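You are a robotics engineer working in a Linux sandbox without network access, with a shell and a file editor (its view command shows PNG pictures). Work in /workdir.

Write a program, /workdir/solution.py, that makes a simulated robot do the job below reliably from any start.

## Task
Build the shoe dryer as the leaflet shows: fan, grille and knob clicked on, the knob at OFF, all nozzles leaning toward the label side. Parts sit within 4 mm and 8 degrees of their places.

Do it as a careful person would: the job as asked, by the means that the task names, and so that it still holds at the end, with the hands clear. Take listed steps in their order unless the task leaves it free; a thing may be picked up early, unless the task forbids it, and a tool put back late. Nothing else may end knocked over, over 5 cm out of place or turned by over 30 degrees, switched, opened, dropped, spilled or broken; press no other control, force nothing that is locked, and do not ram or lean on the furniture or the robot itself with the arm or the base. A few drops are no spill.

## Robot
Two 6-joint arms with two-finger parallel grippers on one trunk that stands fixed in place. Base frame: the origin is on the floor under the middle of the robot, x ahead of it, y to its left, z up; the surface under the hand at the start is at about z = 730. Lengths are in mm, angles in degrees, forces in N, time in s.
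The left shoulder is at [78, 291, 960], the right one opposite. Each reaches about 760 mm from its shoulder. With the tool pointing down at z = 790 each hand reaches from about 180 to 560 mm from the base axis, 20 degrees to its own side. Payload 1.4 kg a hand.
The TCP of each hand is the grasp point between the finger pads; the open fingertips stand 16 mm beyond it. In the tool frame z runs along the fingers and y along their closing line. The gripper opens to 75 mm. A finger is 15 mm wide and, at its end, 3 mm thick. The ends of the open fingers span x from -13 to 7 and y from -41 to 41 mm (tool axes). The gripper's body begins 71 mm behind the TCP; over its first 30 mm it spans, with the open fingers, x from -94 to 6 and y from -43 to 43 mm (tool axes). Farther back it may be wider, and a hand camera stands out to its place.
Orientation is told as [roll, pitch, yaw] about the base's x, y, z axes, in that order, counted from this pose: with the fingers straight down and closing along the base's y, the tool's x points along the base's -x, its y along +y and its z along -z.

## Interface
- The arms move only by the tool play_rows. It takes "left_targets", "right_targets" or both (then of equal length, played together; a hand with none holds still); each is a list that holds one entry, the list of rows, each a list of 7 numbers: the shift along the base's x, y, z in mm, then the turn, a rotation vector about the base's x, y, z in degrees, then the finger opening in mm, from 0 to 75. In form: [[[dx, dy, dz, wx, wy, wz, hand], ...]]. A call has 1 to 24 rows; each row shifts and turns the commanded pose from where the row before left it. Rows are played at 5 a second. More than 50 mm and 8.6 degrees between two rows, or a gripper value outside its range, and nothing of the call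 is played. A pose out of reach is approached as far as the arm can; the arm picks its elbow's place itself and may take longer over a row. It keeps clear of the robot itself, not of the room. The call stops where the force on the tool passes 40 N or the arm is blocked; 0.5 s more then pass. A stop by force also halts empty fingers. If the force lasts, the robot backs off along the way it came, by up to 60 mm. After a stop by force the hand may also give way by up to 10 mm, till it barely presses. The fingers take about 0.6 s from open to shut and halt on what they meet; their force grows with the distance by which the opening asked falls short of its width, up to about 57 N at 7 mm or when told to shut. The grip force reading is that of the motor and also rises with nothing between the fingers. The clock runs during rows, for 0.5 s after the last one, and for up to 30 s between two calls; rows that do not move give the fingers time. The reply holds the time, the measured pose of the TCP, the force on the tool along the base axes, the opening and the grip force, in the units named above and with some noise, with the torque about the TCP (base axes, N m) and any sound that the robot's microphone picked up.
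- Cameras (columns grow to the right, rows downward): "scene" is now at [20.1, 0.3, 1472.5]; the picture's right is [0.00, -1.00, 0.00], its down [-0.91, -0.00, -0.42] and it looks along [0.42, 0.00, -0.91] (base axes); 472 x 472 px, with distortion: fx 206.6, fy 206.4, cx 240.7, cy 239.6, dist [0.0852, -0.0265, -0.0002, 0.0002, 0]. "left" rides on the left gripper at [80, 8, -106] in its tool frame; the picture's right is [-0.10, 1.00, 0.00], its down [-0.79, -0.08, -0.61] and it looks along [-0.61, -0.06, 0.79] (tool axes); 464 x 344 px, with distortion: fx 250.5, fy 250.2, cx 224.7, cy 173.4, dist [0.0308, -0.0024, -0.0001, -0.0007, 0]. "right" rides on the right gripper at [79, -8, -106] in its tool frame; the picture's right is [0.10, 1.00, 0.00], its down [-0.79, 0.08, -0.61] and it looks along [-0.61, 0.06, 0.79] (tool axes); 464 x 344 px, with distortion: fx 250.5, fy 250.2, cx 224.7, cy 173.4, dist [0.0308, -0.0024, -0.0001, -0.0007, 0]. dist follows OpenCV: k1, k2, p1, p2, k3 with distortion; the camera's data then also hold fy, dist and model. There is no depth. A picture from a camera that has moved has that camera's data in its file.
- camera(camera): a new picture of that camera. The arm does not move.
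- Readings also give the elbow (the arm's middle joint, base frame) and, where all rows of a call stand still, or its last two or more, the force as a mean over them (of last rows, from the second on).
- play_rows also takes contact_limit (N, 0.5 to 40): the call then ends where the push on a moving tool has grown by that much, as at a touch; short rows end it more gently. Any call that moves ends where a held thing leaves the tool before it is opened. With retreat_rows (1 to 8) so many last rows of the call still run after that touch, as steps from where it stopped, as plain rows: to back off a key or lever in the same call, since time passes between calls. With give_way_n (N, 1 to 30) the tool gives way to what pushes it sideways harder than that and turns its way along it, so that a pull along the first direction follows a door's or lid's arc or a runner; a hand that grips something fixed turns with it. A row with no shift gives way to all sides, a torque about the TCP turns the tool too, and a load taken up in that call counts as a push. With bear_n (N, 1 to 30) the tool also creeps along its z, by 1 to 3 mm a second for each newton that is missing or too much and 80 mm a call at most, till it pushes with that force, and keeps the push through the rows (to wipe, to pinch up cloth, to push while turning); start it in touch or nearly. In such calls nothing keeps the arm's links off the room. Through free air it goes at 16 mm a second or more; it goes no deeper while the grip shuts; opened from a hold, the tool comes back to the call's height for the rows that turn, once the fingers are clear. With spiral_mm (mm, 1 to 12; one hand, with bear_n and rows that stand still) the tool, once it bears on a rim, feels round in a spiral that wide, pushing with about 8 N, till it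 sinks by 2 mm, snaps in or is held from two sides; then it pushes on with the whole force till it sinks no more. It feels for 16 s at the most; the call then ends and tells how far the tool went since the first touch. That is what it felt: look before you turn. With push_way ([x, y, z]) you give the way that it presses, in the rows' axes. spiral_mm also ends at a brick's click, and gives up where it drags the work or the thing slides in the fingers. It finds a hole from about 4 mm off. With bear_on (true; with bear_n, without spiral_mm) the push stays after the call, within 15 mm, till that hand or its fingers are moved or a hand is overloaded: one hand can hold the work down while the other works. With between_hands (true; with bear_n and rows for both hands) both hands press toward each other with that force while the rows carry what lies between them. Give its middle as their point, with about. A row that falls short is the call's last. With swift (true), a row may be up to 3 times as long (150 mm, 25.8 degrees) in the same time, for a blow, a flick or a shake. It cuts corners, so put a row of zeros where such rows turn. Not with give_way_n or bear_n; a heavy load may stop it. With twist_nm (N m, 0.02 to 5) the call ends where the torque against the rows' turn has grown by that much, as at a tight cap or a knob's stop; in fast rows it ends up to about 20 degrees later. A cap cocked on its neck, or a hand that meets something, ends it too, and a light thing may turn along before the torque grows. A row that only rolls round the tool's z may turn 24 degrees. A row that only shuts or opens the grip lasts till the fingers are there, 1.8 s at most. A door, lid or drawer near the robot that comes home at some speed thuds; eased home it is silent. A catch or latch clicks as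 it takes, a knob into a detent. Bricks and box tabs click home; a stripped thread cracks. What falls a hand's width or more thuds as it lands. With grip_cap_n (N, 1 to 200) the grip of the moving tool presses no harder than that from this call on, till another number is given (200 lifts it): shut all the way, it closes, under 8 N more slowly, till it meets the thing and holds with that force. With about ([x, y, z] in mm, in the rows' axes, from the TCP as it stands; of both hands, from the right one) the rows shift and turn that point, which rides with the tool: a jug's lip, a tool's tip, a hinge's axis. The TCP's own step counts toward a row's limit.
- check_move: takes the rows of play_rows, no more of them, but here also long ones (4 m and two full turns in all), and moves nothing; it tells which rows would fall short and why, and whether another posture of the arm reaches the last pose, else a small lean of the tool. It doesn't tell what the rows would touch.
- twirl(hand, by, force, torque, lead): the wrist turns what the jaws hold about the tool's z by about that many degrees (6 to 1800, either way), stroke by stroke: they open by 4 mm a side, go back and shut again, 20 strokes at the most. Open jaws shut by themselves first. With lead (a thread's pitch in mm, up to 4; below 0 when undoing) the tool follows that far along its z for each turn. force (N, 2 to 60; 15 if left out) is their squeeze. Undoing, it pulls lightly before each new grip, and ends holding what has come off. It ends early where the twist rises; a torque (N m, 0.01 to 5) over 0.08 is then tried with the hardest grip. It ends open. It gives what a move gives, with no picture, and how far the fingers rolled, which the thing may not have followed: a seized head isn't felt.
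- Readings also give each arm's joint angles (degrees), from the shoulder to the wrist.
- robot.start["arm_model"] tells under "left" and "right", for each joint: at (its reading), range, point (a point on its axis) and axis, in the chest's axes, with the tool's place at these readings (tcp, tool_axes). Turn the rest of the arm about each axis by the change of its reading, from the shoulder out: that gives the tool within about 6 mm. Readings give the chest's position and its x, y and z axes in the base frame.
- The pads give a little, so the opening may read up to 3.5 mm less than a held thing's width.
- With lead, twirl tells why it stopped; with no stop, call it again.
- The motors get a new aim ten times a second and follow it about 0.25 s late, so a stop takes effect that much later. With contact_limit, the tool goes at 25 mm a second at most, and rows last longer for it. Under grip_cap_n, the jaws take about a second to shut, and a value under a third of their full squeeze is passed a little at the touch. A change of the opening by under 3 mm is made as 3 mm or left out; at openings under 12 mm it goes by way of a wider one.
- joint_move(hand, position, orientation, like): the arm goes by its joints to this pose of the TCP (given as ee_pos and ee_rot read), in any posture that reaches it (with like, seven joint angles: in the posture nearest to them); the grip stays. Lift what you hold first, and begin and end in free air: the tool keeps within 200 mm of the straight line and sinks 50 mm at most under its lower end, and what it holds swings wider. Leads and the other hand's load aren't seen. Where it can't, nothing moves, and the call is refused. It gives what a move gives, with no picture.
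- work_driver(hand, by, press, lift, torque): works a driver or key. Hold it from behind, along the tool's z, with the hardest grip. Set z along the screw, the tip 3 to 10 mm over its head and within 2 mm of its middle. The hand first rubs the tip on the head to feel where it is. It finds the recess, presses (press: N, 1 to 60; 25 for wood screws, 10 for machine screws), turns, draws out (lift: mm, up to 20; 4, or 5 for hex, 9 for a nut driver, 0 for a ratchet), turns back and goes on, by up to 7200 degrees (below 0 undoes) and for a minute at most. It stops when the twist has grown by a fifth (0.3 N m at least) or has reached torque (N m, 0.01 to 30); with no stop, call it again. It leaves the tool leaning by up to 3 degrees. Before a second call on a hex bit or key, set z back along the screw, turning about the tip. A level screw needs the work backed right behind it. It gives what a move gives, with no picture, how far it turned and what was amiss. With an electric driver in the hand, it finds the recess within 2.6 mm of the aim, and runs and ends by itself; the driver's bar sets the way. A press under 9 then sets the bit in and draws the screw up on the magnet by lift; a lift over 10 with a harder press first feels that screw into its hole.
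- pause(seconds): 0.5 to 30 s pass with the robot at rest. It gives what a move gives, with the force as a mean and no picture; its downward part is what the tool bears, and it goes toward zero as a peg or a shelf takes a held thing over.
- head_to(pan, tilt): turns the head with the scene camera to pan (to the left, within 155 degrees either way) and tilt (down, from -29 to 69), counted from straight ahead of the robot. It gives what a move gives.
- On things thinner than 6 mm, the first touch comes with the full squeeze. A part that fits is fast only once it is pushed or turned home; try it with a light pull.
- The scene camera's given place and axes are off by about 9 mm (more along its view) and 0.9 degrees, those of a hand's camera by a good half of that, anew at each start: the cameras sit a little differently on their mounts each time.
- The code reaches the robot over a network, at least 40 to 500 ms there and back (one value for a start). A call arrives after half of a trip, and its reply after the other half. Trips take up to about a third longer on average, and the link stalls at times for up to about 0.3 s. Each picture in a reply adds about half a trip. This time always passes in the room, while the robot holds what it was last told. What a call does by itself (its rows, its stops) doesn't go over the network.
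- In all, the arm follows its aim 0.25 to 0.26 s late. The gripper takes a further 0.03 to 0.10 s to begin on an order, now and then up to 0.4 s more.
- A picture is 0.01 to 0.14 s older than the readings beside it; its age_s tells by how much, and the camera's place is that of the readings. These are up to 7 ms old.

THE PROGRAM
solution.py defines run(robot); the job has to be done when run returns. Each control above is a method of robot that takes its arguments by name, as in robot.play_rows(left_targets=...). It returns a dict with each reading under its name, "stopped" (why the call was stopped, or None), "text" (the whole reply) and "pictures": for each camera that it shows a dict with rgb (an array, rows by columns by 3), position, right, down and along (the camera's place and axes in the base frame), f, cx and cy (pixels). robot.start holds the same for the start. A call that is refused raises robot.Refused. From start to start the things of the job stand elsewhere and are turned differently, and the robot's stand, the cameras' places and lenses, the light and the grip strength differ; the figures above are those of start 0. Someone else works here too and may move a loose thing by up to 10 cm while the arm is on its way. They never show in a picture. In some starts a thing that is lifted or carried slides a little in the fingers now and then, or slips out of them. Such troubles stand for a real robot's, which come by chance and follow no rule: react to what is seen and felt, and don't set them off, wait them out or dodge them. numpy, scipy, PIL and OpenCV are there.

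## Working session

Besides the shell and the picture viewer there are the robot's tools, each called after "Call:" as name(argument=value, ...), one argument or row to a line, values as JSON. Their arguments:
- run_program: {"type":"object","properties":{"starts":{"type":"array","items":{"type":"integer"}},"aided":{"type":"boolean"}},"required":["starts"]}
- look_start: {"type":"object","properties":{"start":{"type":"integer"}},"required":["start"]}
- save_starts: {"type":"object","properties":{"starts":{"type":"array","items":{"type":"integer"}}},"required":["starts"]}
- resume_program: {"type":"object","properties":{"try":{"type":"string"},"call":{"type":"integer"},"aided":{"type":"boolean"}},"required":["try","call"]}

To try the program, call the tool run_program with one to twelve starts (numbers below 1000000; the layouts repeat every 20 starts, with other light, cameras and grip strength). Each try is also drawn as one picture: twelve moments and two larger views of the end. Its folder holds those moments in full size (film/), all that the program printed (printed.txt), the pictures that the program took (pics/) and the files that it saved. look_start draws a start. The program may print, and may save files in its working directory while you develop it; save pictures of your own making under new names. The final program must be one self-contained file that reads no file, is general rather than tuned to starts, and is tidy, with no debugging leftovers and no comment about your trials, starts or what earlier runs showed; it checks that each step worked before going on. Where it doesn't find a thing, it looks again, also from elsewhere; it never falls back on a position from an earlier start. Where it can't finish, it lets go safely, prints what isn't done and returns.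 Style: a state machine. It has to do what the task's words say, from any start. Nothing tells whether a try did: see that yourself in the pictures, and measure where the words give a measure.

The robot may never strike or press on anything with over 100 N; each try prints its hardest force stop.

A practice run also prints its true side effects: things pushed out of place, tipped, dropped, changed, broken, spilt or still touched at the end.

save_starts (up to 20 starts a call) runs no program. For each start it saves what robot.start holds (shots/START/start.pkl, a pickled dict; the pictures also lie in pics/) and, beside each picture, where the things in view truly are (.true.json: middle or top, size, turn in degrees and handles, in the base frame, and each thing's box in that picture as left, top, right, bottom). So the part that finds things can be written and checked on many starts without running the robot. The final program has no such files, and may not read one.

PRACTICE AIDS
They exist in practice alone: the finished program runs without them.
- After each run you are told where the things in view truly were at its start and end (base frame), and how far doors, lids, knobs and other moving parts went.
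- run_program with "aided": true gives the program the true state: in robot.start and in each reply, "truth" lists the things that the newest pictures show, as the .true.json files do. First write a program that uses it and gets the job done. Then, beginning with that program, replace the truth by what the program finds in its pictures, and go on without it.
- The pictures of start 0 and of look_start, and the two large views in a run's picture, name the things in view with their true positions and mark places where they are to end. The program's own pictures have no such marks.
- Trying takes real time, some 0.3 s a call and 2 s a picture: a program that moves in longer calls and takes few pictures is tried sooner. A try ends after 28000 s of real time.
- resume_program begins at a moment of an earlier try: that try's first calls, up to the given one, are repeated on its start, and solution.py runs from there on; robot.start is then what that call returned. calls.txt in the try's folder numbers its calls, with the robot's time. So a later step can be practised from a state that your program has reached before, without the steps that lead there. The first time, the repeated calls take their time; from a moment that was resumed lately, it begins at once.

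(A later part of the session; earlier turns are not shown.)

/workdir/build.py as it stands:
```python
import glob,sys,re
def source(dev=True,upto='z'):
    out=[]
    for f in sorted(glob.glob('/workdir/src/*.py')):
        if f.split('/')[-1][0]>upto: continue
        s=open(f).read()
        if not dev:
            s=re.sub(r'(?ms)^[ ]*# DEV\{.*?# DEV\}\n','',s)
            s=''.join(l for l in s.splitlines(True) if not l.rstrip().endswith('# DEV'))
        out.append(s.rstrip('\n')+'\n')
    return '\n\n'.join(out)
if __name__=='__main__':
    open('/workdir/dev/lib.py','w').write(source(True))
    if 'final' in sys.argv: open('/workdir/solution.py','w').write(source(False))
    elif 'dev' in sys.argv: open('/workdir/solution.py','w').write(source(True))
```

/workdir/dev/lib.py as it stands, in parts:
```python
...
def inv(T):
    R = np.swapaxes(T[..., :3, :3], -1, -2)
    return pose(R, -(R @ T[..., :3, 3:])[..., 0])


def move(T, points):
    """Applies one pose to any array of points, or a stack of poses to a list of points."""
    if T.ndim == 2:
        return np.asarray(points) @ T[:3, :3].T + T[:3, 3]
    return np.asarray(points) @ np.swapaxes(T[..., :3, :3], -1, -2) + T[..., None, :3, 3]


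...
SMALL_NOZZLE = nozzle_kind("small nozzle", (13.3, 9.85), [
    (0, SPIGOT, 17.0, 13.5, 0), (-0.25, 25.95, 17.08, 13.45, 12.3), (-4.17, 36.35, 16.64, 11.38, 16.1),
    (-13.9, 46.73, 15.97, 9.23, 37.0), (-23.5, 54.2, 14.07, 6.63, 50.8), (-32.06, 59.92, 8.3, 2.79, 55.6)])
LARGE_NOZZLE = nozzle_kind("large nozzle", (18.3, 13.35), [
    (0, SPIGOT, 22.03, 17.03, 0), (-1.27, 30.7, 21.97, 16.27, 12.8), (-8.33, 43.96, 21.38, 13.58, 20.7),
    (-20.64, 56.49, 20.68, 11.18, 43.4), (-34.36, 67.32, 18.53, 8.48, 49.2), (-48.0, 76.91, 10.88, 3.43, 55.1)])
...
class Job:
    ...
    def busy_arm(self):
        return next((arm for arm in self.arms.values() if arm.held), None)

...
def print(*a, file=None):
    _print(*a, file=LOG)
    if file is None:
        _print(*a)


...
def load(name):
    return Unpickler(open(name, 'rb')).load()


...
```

```bash
cd /workdir/dev && python3 ../build.py dev >/dev/null 2>&1; cat > t52.py <<'E'
from lib import *
import glob,re
print(SMALL_NOZZLE.mass_centre, LARGE_NOZZLE.mass_centre)
for run,n,ok in [('038_start4',938,0),('038_start4',1002,1),('039_start17',848,1),('039_start17',954,1),('039_start19',845,1),('039_start19',1071,1),('039_start19',1237,1),('039_start6',1404,1),('039_start6',1522,1),('039_start6',1627,0),('039_start6',1703,0),('039_start6',1803,1),('039_start9',838,0),('039_start9',905,1)]:
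    try: job=load('/workdir/runs/%s/state%d.pkl'%(run,n))
    except Exception as e: print(run,n,e); continue
    h=job.busy_arm.held
    print(run,n,ok,h.part.kind.name,'pads',move(inv(h.T),(0,0,9)).round(1),'z',inv(h.T)[:3,2].round(2),'y',inv(h.T)[:3,1].round(2),h.width,getattr(h,'gap',0))
E
cd /workdir && python3 build.py dev && cd dev && python3 t52.py
```

```text
[ 0.05 -5.68 30.89] [ 0.02 -9.82 37.59]
038_start4 938 Leg.__new__() missing 1 required positional argument: 'cost'
038_start4 1002 Leg.__new__() missing 1 required positional argument: 'cost'
039_start17 848 1 small nozzle pads [ 0.  -2.7 32.8] z [ 0.01 -0.33 -0.94] y [-1.   -0.04 -0.  ] 33.0 18.0
039_start17 954 1 small nozzle pads [-0.1  1.9 18.1] z [-0.01  0.02 -1.  ] y [ 1.    0.   -0.01] 32.8 18.0
039_start19 845 1 small nozzle pads [-0.  -1.  31.3] z [ 0.  0. -1.] y [1.   0.02 0.  ] 32.5 18.0
039_start19 1071 1 large nozzle pads [-0.   2.4 23.5] z [-0.   -0.17 -0.99] y [ 1.    0.01 -0.  ] 42.8 18.0
039_start19 1237 1 large nozzle pads [ 0.3  1.4 25.1] z [ 0.   -0.17 -0.99] y [-1.  0. -0.] 42.8 18.0
039_start6 1404 1 small nozzle pads [-0.2  1.4 20.6] z [-0.   -0.33 -0.94] y [ 1.  0. -0.] 32.9 18.0
039_start6 1522 1 large nozzle pads [-0.3 -0.1 27.3] z [ 0.02 -0.31 -0.95] y [-1.   -0.06 -0.  ] 43.0 18.0
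039_start6 1627 0 large nozzle pads [ 0.9 -0.4 32. ] z [-0.09  0.06 -0.99] y [ 0.99  0.11 -0.09] 43.0 18.0
039_start6 1703 0 large nozzle pads [-0.2 -8.6 40.7] z [ 0.01 -0.18 -0.98] y [-1.   -0.01 -0.01] 42.3 18.0
039_start6 1803 1 large nozzle pads [-0.5 -8.3 41.4] z [-0.02 -0.19 -0.98] y [-1.    0.03  0.02] 42.3 18.0
039_start9 838 0 small nozzle pads [ 0.1  1.  19.2] z [ 0.01  0.01 -1.  ] y [ 1.   -0.    0.01] 33.1 18.0
039_start9 905 1 small nozzle pads [ 0.   0.3 23.1] z [-0.   -0.63 -0.78] y [-1.   -0.01  0.01] 33.1 18.0
```

```bash
cd /workdir && for f in runs/03[89]*/log.txt; do echo $f; grep -B2 -A1 "seated.*nozzle" $f | grep -v "^--" | grep -v "shot" | cut -c1-130; done; cat src/d_vision.py | sed -n '/^class Fit/,$p'
```

```text
runs/038_start1/log.txt
runs/038_start12/log.txt
runs/038_start18/log.txt
runs/038_start4/log.txt
    refit small nozzle True 74 0.81 [-1.1  1.3 -1.4  0.2  0.9  0.7] 0.13
   seated small nozzle [-0.   1.   0.3] [0.3 0.5 1. ]
769 CHOOSE 1139.8
    refit small nozzle True 61 0.69 [ 1.7 -0.7 -1.4 -0.2 -3.5 -0.6] -0.15
   seated small nozzle [ 1.1  0.4 -4.1] [ 4.  -0.4 -0.5]
854 CHOOSE 1252.0
    refit large nozzle True 86 0.84 [-0.4  0.4 -0.1  0.4  0.4 -0.5] -0.13
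   seated large nozzle [-1.9  0.3 -0.6] [-0.2  0.3 -0.3]
916 CHOOSE 1337.7
    refit large nozzle True 84 0.98 [-0.9 -2.4  0.1  0.2  1.1 -0.3] -0.09
   seated large nozzle [-0.1 -0.1 -0.7] [-0.7  0.1 -0.6]
1097 CHOOSE 1604.3
runs/039_start17/log.txt
    refit small nozzle True 66 0.79 [ 0.8 -2.5  0.5 -3.2 -2.8  1.3] 0.13
   seated small nozzle [-0.8 -1.1  0.9] [ 2.9 -3.2  1.7]
931 CHOOSE 1636.9
    refit small nozzle True 68 0.84 [ 0.2 -0.   1.  -0.   0.5 -0.2] -0.19
   seated small nozzle [-1.3 -1.2 -0.1] [ 0.  -0.1 -0.4]
1039 CHOOSE 1809.8
    refit large nozzle True 91 0.95 [-0.3 -0.1  0.4  0.1  1.1 -0.1] -0.33
   seated large nozzle [ 0.8 -0.1 -0.7] [-0.5  0.  -0. ]
1090 CHOOSE 1895.3
runs/039_start19/log.txt
    refit small nozzle True 70 0.77 [-1.2 -0.1 -3.1 -1.5 -0.8 -0. ] 0.11
   seated small nozzle [ 0.   3.5 -3.6] [ 1.6 -1.3 -0.2]
CHECK: the small nozzle does not sit right
    refit small nozzle True 74 0.93 [-0.8  0.1  1.1 -0.3  1.3 -0.6] -0.03
   seated small nozzle [-0.2  2.1 -0.2] [-0.3 -0.  -0.6]
993 CHOOSE 1339.3
    refit small nozzle True 65 1.0 [-0.4 -0.7  1.  -0.1  0.7 -0.6] 0.0
   seated small nozzle [-0.5  0.  -0.8] [-0.5 -0.1 -0.4]
1047 CHOOSE 1408.9
    refit large nozzle True 87 0.89 [-0.   0.6  1.6 -0.  -0.1 -0.8] 0.26
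   seated large nozzle [ 0.1 -0.3  0. ] [ 0.2  0.  -0.9]
1151 CHOOSE 1548.7
    refit large nozzle True 87 0.99 [-0.8  1.2  0.3 -0.3  0.8  0.3] -0.04
   seated large nozzle [-0.4 -0.5 -0.5] [-0.2 -0.   0.1]
1323 CHOOSE 1798.2
runs/039_start6/log.txt
    refit small nozzle True 59 0.69 [-1.2 -2.9 -3.4 -4.2 -0.8  0.6] -0.01
   seated small nozzle [ 0.2  2.1 -5.2] [ 1.7 -4.4  0.1]
CHECK: the small nozzle does not sit right
    refit small nozzle True 76 0.96 [-0.7 -1.5 -0.5 -0.5  1.3 -0.3] -0.16
   seated small nozzle [ 1.4  3.3 -0.9] [-1.2 -0.4 -0.2]
1378 CHOOSE 2475.2
    refit small nozzle True 70 0.91 [-0.4 -0.7 -0.8  0.1  0.5  1. ] -0.12
   seated small nozzle [ 0.6  1.7 -1.3] [-0.4 -0.2  0.9]
1500 CHOOSE 2676.8
    refit large nozzle True 90 0.97 [-0.6 -1.6 -0.5 -0.3  0.8  0.4] -0.1
   seated large nozzle [-0.1 -1.5 -0.3] [-0.1 -0.6  0.9]
1606 CHOOSE 2856.2
    refit large nozzle True 94 0.94 [-0.1 -1.8 -0.2 -0.1  0.6 -0.1] -0.51
   seated large nozzle [-1.  -1.4 -0.6] [-0.4 -0.3 -0.1]
1895 CHOOSE 3399.0
runs/039_start9/log.txt
    refit small nozzle True 73 0.69 [-0.4  1.4 -0.4  0.4  0.   0.2] 0.15
   seated small nozzle [0.5 0.6 1.1] [0.3 0.2 0.2]
816 CHOOSE 1139.5
    refit small nozzle True 69 0.64 [ 2.2 -1.7 -0.7 -3.  -5.7  0.8] -0.02
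   seated small nozzle [-0.1 -0.2 -1.7] [ 5.7 -3.   1.3]
CHECK: the small nozzle does not sit right
    refit small nozzle True 75 1.0 [-0.9 -0.1 -0.1 -0.5  1.6 -1. ] -0.27
   seated small nozzle [-0.6  2.4 -0.6] [-0.9  0.  -1.1]
1050 CHOOSE 1447.9
    refit large nozzle True 89 0.96 [-0.4  1.9  0.5 -0.2  0.6  0.3] -0.23
   seated large nozzle [-0.6  0.7  0. ] [-0.3  0.2  0.5]
1111 CHOOSE 1527.3
    refit large nozzle True 91 0.96 [-0.4 -2.4 -0.2  0.   0.8 -0.4] -0.23
   seated large nozzle [-0.2  1.9 -0.6] [-0.5 -0.1 -0.4]
1174 CHOOSE 1606.6
class Fit:
    """Refines the pose of meshes against the edges of one or more views.

    A view is (picture, pose of the outer frame in its camera, other meshes posed in that camera,
    slack), where slack is how far that camera's place may be off. Blur may also swell or shrink
    each silhouette a little. The doubt is a covariance of twists of the meshes' own frame about
    the prior pose.
    """

    SWELL = 0.4

    def __init__(self, views, meshes, start, doubt, reaches=(6, 4, 3, 2, 2), prior=None, select=None):
        self.T, prior = start, start if prior is None else prior
        stiffness = np.linalg.inv(doubt)
        slips = np.zeros((len(views), 4))
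        for reach in reaches:
            matches = [Match(picture, meshes, shifted(frame @ self.T, slip[:3]), reach, others, select)
                       for (picture, frame, others, _), slip in zip(views, slips)]
            for sharpen in (3, 5, 8):
                self._improve(views, matches, slips, max(0.4, reach / sharpen), prior, stiffness)
        self.matches = [(match, shifted(view[1] @ self.T, slip[:3]), slip[3]) for view, match, slip in zip(views, matches, slips)]
        self.hits = np.concatenate([match.hits(T, swell) for match, T, swell in self.matches])
        self.count, self.quality = len(self.hits), self.hits.sum() / max(len(self.hits), 1)
        self.doubt = np.linalg.inv(self.information + stiffness)

    def merit(self, colour):
        """Silhouette points that lie on an edge, less those that neither do nor have the colour."""
        tones = np.concatenate([match.tones(T, colour) for match, T, _ in self.matches])
        return np.sum(self.hits - 1.5 * (1 - self.hits) * (1 - tones))

    def _improve(self, views, matches, slips, sigma, prior, stiffness):
        self.information, gradient, couplings = np.zeros((6, 6)), np.zeros(6), []
        for (_, frame, _, slack), match, slip in zip(views, matches, slips):
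            T, tight = shifted(frame @ self.T, slip[:3]), np.array([slack, slack, slack, self.SWELL]) ** -2
            miss, slopes = match.miss(T, slip[3]), match.slopes(T)
            weight = match.weight / (1 + (miss / sigma) ** 2) ** 1.5 / (2 * sigma) ** 2
            slopes = np.c_[slopes, slopes[:, :3] @ T[:3, :3].T, match.rim]
            H, g = slopes.T @ (slopes * weight[:, None]), slopes.T @ (weight * miss)
            give = np.linalg.inv(H[6:, 6:] + np.diag(tight))
            own = give @ (g[6:] + slip * tight)
            self.information += H[:6, :6] - H[:6, 6:] @ give @ H[6:, :6]
            gradient += g[:6] - H[:6, 6:] @ own
            couplings.append((own, give @ H[6:, :6]))
        step = -np.linalg.solve(self.information + stiffness, gradient + stiffness @ untwist(inv(prior) @ self.T))
        self.T = self.T @ twist(step)
        for slip, (own, coupling) in zip(slips, couplings):
            slip -= own + coupling @ step


def spread(*sigmas):
    return np.diag(np.array(sigmas, float) ** 2)


def spread_about(point, *sigmas):
    """Covariance of twists whose turns go about a point."""
    lever = np.eye(6)
    lever[:3, 3:] = np.radians(np.cross(point, np.eye(3)).T)
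    return lever @ spread(*sigmas) @ lever.T


def spread_in_room(T, point, *sigmas):
    """Covariance of twists of a frame at T, from shifts and turns about a point along the outer axes."""
    turn, lever = np.kron(np.eye(2), T[:3, :3].T), np.eye(6)
    lever[:3, 3:] = np.radians(np.cross(point, np.eye(3)).T)
    return lever @ turn @ spread(*sigmas) @ turn.T @ lever.T


def outline_scores(picture, meshes, T, poses, blur=2.5):
    """For poses near T: how steeply each mesh's colour falls off across its silhouette."""
    scores = []
    for mesh in meshes:
        points, normals, rim = mesh.outline(inv(T)[:3, 3], 7 / picture.focal[0])
        use = rim & (move(T, points)[:, 2] > 20)
        points, normals = points[use], normals[use]
        if len(points):
            across = unit(picture.pixel(move(T, points + 0.3 * normals)) - picture.pixel(move(T, points)))
            tone = cv2.GaussianBlur(picture.tones[mesh.colour], (0, 0), blur)
            slope = np.dstack([cv2.Sobel(tone, cv2.CV_32F, 1, 0), cv2.Sobel(tone, cv2.CV_32F, 0, 1)]) * blur / 8
            slope[picture.blind > 0] = 0
            found = cv2.remap(slope, picture.pixel(move(poses, points)).astype(np.float32), None, cv2.INTER_LINEAR)
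            scores.append(np.tanh(-dot(found, across) / 0.12).sum(1))
    return sum(scores, np.zeros(len(poses)))


def search_pose(picture, meshes, T, doubt, rng, rounds=3, count=1500):
    """The pose about T, within the doubt, whose silhouette suits the picture best."""
    best, scale = np.zeros((1, 6)), 1.0
    for _ in range(rounds):
        noise = rng.multivariate_normal(np.zeros(6), doubt, count, method="eigh")
        tries = np.vstack([best, best[rng.integers(len(best), size=count)] + scale * noise])
        scores = outline_scores(picture, meshes, T, T @ twist(tries), 1.5 + 2.5 * scale)
        best, scale = tries[np.argsort(-scores)[:12]], scale * 0.4
    return T @ twist(best[0])
```

```bash
cd /workdir && grep -n "try\|INSERT\|seated" runs/039_start6/log.txt | sed -n 1,60p | cut -c1-150; for f in runs/03[89]*/log.txt; do echo $f $(grep -c "   try" $f) $(grep "   try" $f | grep -c True); done
```

```text
53:180 INSERT 407.0
107:   try (0, 0) True [-3.9  0.5 -7.1] 21.0
122:   seated fan [-1.   1.6 -2.3] [ 0.2 -0.2  0. ]
146:258 INSERT 530.1
174:   try (0, 0) True [ 0.8 -1.4  1.4] 5.0
187:   seated filter [-0.6 -0.5  3.6] [ 1.1 -0.3 -0. ]
213:314 INSERT 614.4
279:   try (0, 1.8) True [ 2.2 -1.8 -6.3] 21.0
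295:   seated grille [ 0.1  0.2 -0.8] [ 0.8 -0.2  0. ]
479:581 INSERT 1180.7
504:   try (0, 0) False [ 2.  -1.1  8.8] 5.0
543:   try (1.7, 0) False [2.5 0.3 8.5] 5.0
581:   try (-1.7, 0) False [ 0.6 -0.5  8.9] 5.0
608:   try (0, 1.6) True [ 0.2  0.  -7. ] 21.0
625:   seated knob [-0.   0.3 -0.9] [0.5 0.4 0. ]
649:713 INSERT 1403.8
670:   try (0, 0) True [-3.6  1.7 -2.5] 11.0
684:   seated long tube [ 0.  -1.9  0.7] [ 0.1  0.  -0.4]
708:763 INSERT 1482.8
732:   try (0, 0) False [-0.3  0.1 11.6] 5.0
757:   try (1.7, 0) False [-0.4 -0.7 11.6] 5.0
802:   try (-1.7, 0) False [-2.1  1.  16.2] 5.0
814:INSERT: the hand met something
819:843 INSERT 1625.8
871:   try (0, 0) False [-0.8  0.3 11.3] 5.0
899:   try (1.7, 0) False [-0.8 -1.8 11.2] 5.0
946:   try (-1.7, 0) False [-2.   1.3 13.6] 5.0
985:   try (0, 1.6) False [-1.  -1.1 13.7] 5.0
1044:   try (0, -1.6) False [-1.6 -0.6 12.4] 5.0
1055:INSERT: the long tube does not go in
1060:1018 INSERT 1918.5
1076:INSERT: the hand met something
1126:1075 INSERT 2004.5
1186:   try (0, 0) True [-1.   2.3 -0.3] 18.0
1201:   seated short tube [-0.9  0.1  3.3] [-0.4  0.5  0.4]
1229:1158 INSERT 2136.7
1279:   try (0, 0) True [-1.8 -0.3 -2.3] 11.0
1293:   seated short tube [-0.2  0.8 -1. ] [-0.1  0.   0.5]
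1316:1228 INSERT 2244.8
1337:   try (0, 0) True [-3.5  1.8 -4.1] 11.0
1351:   seated long tube [-0.6 -0.1 -0.4] [-0.2  0.1 -0.6]
1379:1282 INSERT 2328.5
1417:   try (0, 0) True [ 2.9 -0.1 -3.1] 11.0
1431:   seated small nozzle [ 0.2  2.1 -5.2] [ 1.7 -4.4  0.1]
1460:1344 INSERT 2422.1
1490:   try (0, 0) True [-1.5 -1.  -4.1] 11.0
1503:   seated small nozzle [ 1.4  3.3 -0.9] [-1.2 -0.4 -0.2]
1587:1458 INSERT 2612.8
1628:   try (0, 0) True [-2.1  1.7 -3.8] 11.0
1643:   seated small nozzle [ 0.6  1.7 -1.3] [-0.4 -0.2  0.9]
1719:1574 INSERT 2804.2
1745:   try (0, 0) True [-3.6  2.1 -3.4] 11.0
1759:   seated large nozzle [-0.1 -1.5 -0.3] [-0.1 -0.6  0.9]
1956:1857 INSERT 3339.9
1992:   try (0, 0) True [-4.6  1.7 -5.2] 11.0
2008:   seated large nozzle [-1.  -1.4 -0.6] [-0.4 -0.3 -0.1]
runs/038_start1/log.txt 1 0
runs/038_start12/log.txt 3 3
runs/038_start18/log.txt 2 0
runs/038_start4/log.txt 14 12
runs/039_start17/log.txt 15 11
runs/039_start19/log.txt 16 13
runs/039_start6/log.txt 24 13
runs/039_start9/log.txt 13 13
```

```bash
cd /workdir && sed -n '706,760p' runs/039_start6/log.txt | cut -c1-150;  sed -n '1126,1190p' runs/039_start6/log.txt | cut -c1-110 | grep -v creep; grep -h "   try" runs/038_start{1,18,4}/log.txt runs/039_start1[79]/log.txt | grep False
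```

```text
763 CARRY 1482.8
   carry [(1.7, [('right', [545.0, 21.0, 785.0], 50), ('right', [545.0, 21.0, 785.0], 50)])]
763 INSERT 1482.8
    hold 70 0.65 [0.65, 0.72, 0.71] [-0.2 -0.1  0.4  0.1 -0.4 -0.1] -0.08
    base [(True, 'base', 94, 0.95, 2.03, 2.71)]
    seen 92 0.95 [-0.   0.7 -0.  -0.1 -0.1 -0. ]
    shot 055 hover
      creep 15.8 [-0.1  0.3  0. ] [-0.6  0.2  0.1] 0.0 [-6.7 -2.4 -1.2]
      creep 8.6 [0. 1. 0.] [-0.4  0.1  0.1] 0.0 [0.4 0.5 0.1]
      creep 1.8 [-0.1 -0.9  0. ] [-0.6  0.2  0. ] 0.0 [-1.  -1.1  0.1]
      order 20.5 [0 0 0] [-1.2  0.6 19.3] [-3.2 -1.1 -0.2] 
      order 20.5 [0 0 0] [ 0.2  0.1 18.4] [-2.9 -1.3 -0.6] 
    seen 98 0.95 [ 0.5  0.4 -0.7 -0.   0.3 -0. ]
    shot 056 hover
    servo [-0.3  0.5 19.1]
      order 18.2 [0 0 0] [-0.8  0.5 18.1] [ 0.7 -0.5  0.7] 
      order 15.2 [0 0 0] [-0.5  0.7 15.7] [ 0.1 -0.6 -0.2] 
      order 12.2 [0 0 0] [ 0.4  1.  13.6] [ 0.8 -1.   2.3] 
      order 9.2 [0 0 0] [ 0.6  1.  13.5] [0.4 0.2 2.8] 
      order 6.2 [0 0 0] [ 0.6  1.7 13.3] [ 1.2 -0.4  3.2] 
      order 13.3 [ 0.  0. -3.] [-0.4  1.5 12.5] [-1.5 -0.4  3.8] 
      order 12.5 [ 0.  0. -5.] [-0.3  0.7 11.9] [5.3 1.5 5.2] 
      stir 1.0 [ 0.3 -0.5 12.3] [ 0.2 -0.6  3.5]
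      order 12.3 [ 0.  0. -5.] [-0.8  0.2 11.7] [-1.8 -0.1  5.1] 
      stir 1.4 [ 1.6 -1.1 12.4] [0.6 0.6 5.2]
      order 12.4 [ 0.  0. -5.] [-0.3  0.1 11.6] [-0.1 -0.2  5.1] 
   try (0, 0) False [-0.3  0.1 11.6] 5.0
      order 11.6 [-0. -0. -1.] [ 0.2  1.1 13.5] [3.6 1.7 3.4] 
      order 18.5 [0 0 0] [-1.2  0.7 14.9] [-2.9 -1.2 -0.4] 
      order 23.5 [0 0 0] [-1.2  0.5 18.9] [-1.2 -0.8 -0.2] 
      order 28.5 [0 0 0] [-0.1  0.7 26.4] [-1.5 -0.8 -1.4] 
    hold 70 0.71 [0.71, 0.69, 0.71] [-0.3  0.1  0.4  0.  -0.5  0. ] -0.02
    base [(True, 'base', 106, 0.93, 2.32, 1.97)]
    seen 104 0.92 [ 0.1  0.2 -0.5 -0.   0.2  0. ]
    shot 057 hover
      creep 1.9 [0.7 0.2 0. ] [-0.3  0.  -0.2] 1.7 [-1.  -0.4 -0.5]
      creep 1.7 [0.8 0.  0. ] [-0.3 -0.  -0.3] 0.0 [-1.5 -1.4 -0.5]
      order 20.6 [0 0 0] [ 0.1 -0.  20. ] [-2.  -1.4  0.4] 
    seen 98 0.96 [ 0.2  0.1 -0.7 -0.1  0.2  0. ]
    shot 058 hover
    servo [ 0.1  0.1 20.3]
      order 17.9 [0 0 0] [ 0.4  0.1 18.9] [ 1.5 -0.7  0.9] 
      order 14.9 [0 0 0] [ 0.4  0.6 15.8] [-0.1 -1.2  0.1] 
      order 11.9 [0 0 0] [ 0.3  0.8 13.6] [-0.1 -0.9  1. ] 
      order 8.9 [0 0 0] [ 0.6  0.6 13.4] [ 0.2 -0.7  3.2] 
      order 13.4 [ 0.  0. -3.] [ 0.3  0.6 12.6] [2.6 1.1 5. ] 
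      order 12.6 [ 0.  0. -5.] [-0.2  0.1 11.9] [2.1 1.1 5.9] 
      stir 1.0 [ 1.2 -1.2 12.5] [-1.  -0.4  3.4]
      order 12.5 [ 0.  0. -5.] [-0.6  0.5 11.4] [-2.9 -0.4  4.5] 
      stir 1.4 [ 1.6 -1.8 12.3] [ 0.5 -0.7  3.9]
      order 12.3 [ 0.  0. -5.] [-0.4 -0.7 11.6] [-2.3 -1.   4.8] 
   try (1.7, 0) False [-0.4 -0.7 11.6] 5.0
      order 11.6 [-0. -0. -1.] [ 0.8  0.2 13.4] [2.9 1.1 3.6] 
      order 18.4 [0 0 0] [-0.1  0.3 14.1] [ 0.1  0.  -1.8] 
      order 23.4 [0 0 0] [-0.6 -0.1 16.8] [-0.9  0.2 -0.8] 
1075 INSERT 2004.5
    hold 69 0.37 [0.16, 0.27, 0.36, 0.29, 0.35] [ 2.9  0.5  0.1 -0.6  5.  -0.2] -0.07
    base [(True, 'base', 188, 0.94, 1.26, 2.44)]
    seen 198 0.93 [-0.  -0.1  0.1  0.1  0.   0. ]
    shot 097 hover
    hold 69 0.44 [0.26, 0.37, 0.4, 0.37, 0.28] [-0.5 -0.1  1.2  0.1 -0.8 -0.2] 0.02
    base [(True, 'base', 152, 0.91, 4.87, 1.22)]
    seen 149 0.95 [ 0.1  0.4  0.4 -0.   0.1  0.2]
    shot 098 hover
      order 20.5 [0 0 0] [-0.5  0.  21.5] [-0.7  0.6  0.5] 
    seen 192 0.91 [-0.8 -1.  -0.1  0.  -0.  -0. ]
    shot 099 hover
    servo [ 0.4  1.4 22. ]
      order 19.5 [0 0 0] [ 1.9 -0.1 21.9] [ 0.3 -0.7  0.5] 
      order 18.2 [0 0 0] [-0.6 -0.7 18.7] [ 1.4 -0.3  0.3] 
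      order 18.2 [0 0 0] [-0.4 -0.2 18.4] [ 1.4 -1.4  1.2] 
    seen 201 0.86 [-0.2 -0.8  0.2 -0.  -0.1 -0.1]
    shot 100 hover
    servo [-0.9 -0.4 18.2]
      order 20.9 [0 0 0] [-1.4 -0.1 19.3] [-3.6  0.7 -0.9] 
      order 20.9 [0 0 0] [-0.2 -0.5 20.5] [-1.5  0.1  0.3] 
      order 20.9 [0 0 0] [-0.1 -0.5 20.5] [-1.4  0.  -0.8] 
    seen 203 0.87 [-0.5 -0.3  0.   0.   0.1 -0. ]
    shot 101 hover
    servo [ 0.1 -1.  20.6]
      order 20.9 [0 0 0] [ 0.3 -0.4 20.8] [-1.6  0.7  0.7] 
      order 20.6 [0 0 0] [ 0.5 -0.2 20.7] [ 0.   0.4 -0.6] 
      order 20.3 [0 0 0] [ 0.5 -0.2 20.7] [-0.1  0.2 -0.6] 
      order 20.1 [0 0 0] [-0.9  0.6 19.7] [ 1.6  0.2 -0.3] 
      order 20.1 [0 0 0] [-0.9  0.6 19.6] [-0.4 -0.9 -1.3] 
    seen 200 0.86 [0.2 0.5 0.2 0.  0.1 0. ]
    shot 102 hover
    servo [-1.6 -0.2 19.4]
      order 19.9 [0 0 0] [ 1.  -0.6 20.4] [-2.7  0.7 -1.1] 
      order 19.9 [0 0 0] [ 1.2 -0.4 20.6] [ 0.8 -0.8 -0.3] 
      order 19.9 [0 0 0] [-1.4  0.2 18.3] [ 1.7 -1.3  0.7] 
      order 22.9 [0 0 0] [-2.3  0.6 19.5] [-0.2 -0.3 -1. ] 
      order 22.9 [0 0 0] [ 1.5 -0.4 23.3] [-1.1 -0.2 -1.1] 
    seen 197 0.93 [-0.1  0.9 -0.1  0.   0.1  0.1]
    shot 103 hover
    servo [ 1.8 -0.8 23.5]
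      order 20.1 [0 0 0] [ 2.5 -0.9 22.3] [-0.2  1.1  0. ] 
      order 17.1 [0 0 0] [ 4.1 -0.9 19.4] [ 0.4 -0.3  0.5] 
      order 14.1 [0 0 0] [ 4.3 -0.7 19.2] [ 1.9 -0.3  3.2] 
      order 11.1 [0 0 0] [ 4.3 -0.9 19. ] [ 1.4 -0.1  4. ] 
      order 8.1 [0 0 0] [ 4.3 -0.8 18.7] [2.  0.2 6. ] 
      order 18.7 [ 0.  0. -3.] [ 3.9 -0.4 18.8] [-1.5  0.2  2.9] 
      order 18.8 [ 0.  0. -5.] [ 3.8 -0.4 18.5] [ 1.4 -1.7  6.2] 
      stir 1.0 [ 4.3  1.6 19.1] [ 0.1 -0.4  4.5]
      order 19.1 [ 0.  0. -5.] [ 3.6  0.6 19. ] [ 2.4 -0.4  4.1] 
      stir 1.4 [ 2.2  1.5 11.6] [ 0.7 -0.5  0.3]
      order 11.6 [ 0.  0. -5.] [-0.6  1.6  3.5] [ 0.  -0.1  1.9] 
      order 3.5 [ 0.  0. -8.] [-0.2  1.9  2.4] [ 3.1 -0.6  8.6] 
      order 2.4 [  0.   0. -11.] [-0.4  1.8  1.4] [ 1.9 -1.1 11.7] 
      order 1.4 [  0.   0. -14.] [-0.9  2.1  0.5] [-1.1 -0.3 13.4] 
      order 0.5 [  0.   0. -18.] [-1.   2.3 -0.3] [ 1.6 -1.9 18.8] 
   try (0, 0) True [-1.   2.3 -0.3] 18.0
      order -0.3 [ -0.   -0.  -12.3] [-0.6  2.   0.9] [-0.4 -1.  11.8] 
      order 0.9 [-0.  -0.  -6.7] [-0.   1.7  2.1] [ 0.7 -1.   8.6] 
      order 2.1 [-0. -0. -1.] [0.4 0.9 3.6] [ 2.8 -1.3  3.5] 
   try (0, 0) False [ 1.5 -0.2 13.1] 5.0
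   try (0, 0) False [-1.6  0.1 13. ] 5.0
   try (1.7, 0) False [ 0.5 -0.2 12.2] 5.0
   try (0, 0) False [ 6.8  0.8 16.4] 5.0
   try (1.7, 0) False [ 3.1 -0.3 16.3] 5.0
   try (0, 0) False [ 7.2 -0.   9.9] 5.0
   try (1.7, 0) False [4.7 1.  9.4] 5.0
   try (0, 0) False [ 1.7  0.8 14.7] 5.0
   try (1.7, 0) False [ 2.3  1.6 14.5] 5.0
   try (0, 0) False [ 3.   2.2 13.5] 5.0
   try (1.7, 0) False [ 1.5  0.9 13.7] 5.0
   try (0, 0) False [ 1.3 -0.4 13.8] 5.0
```

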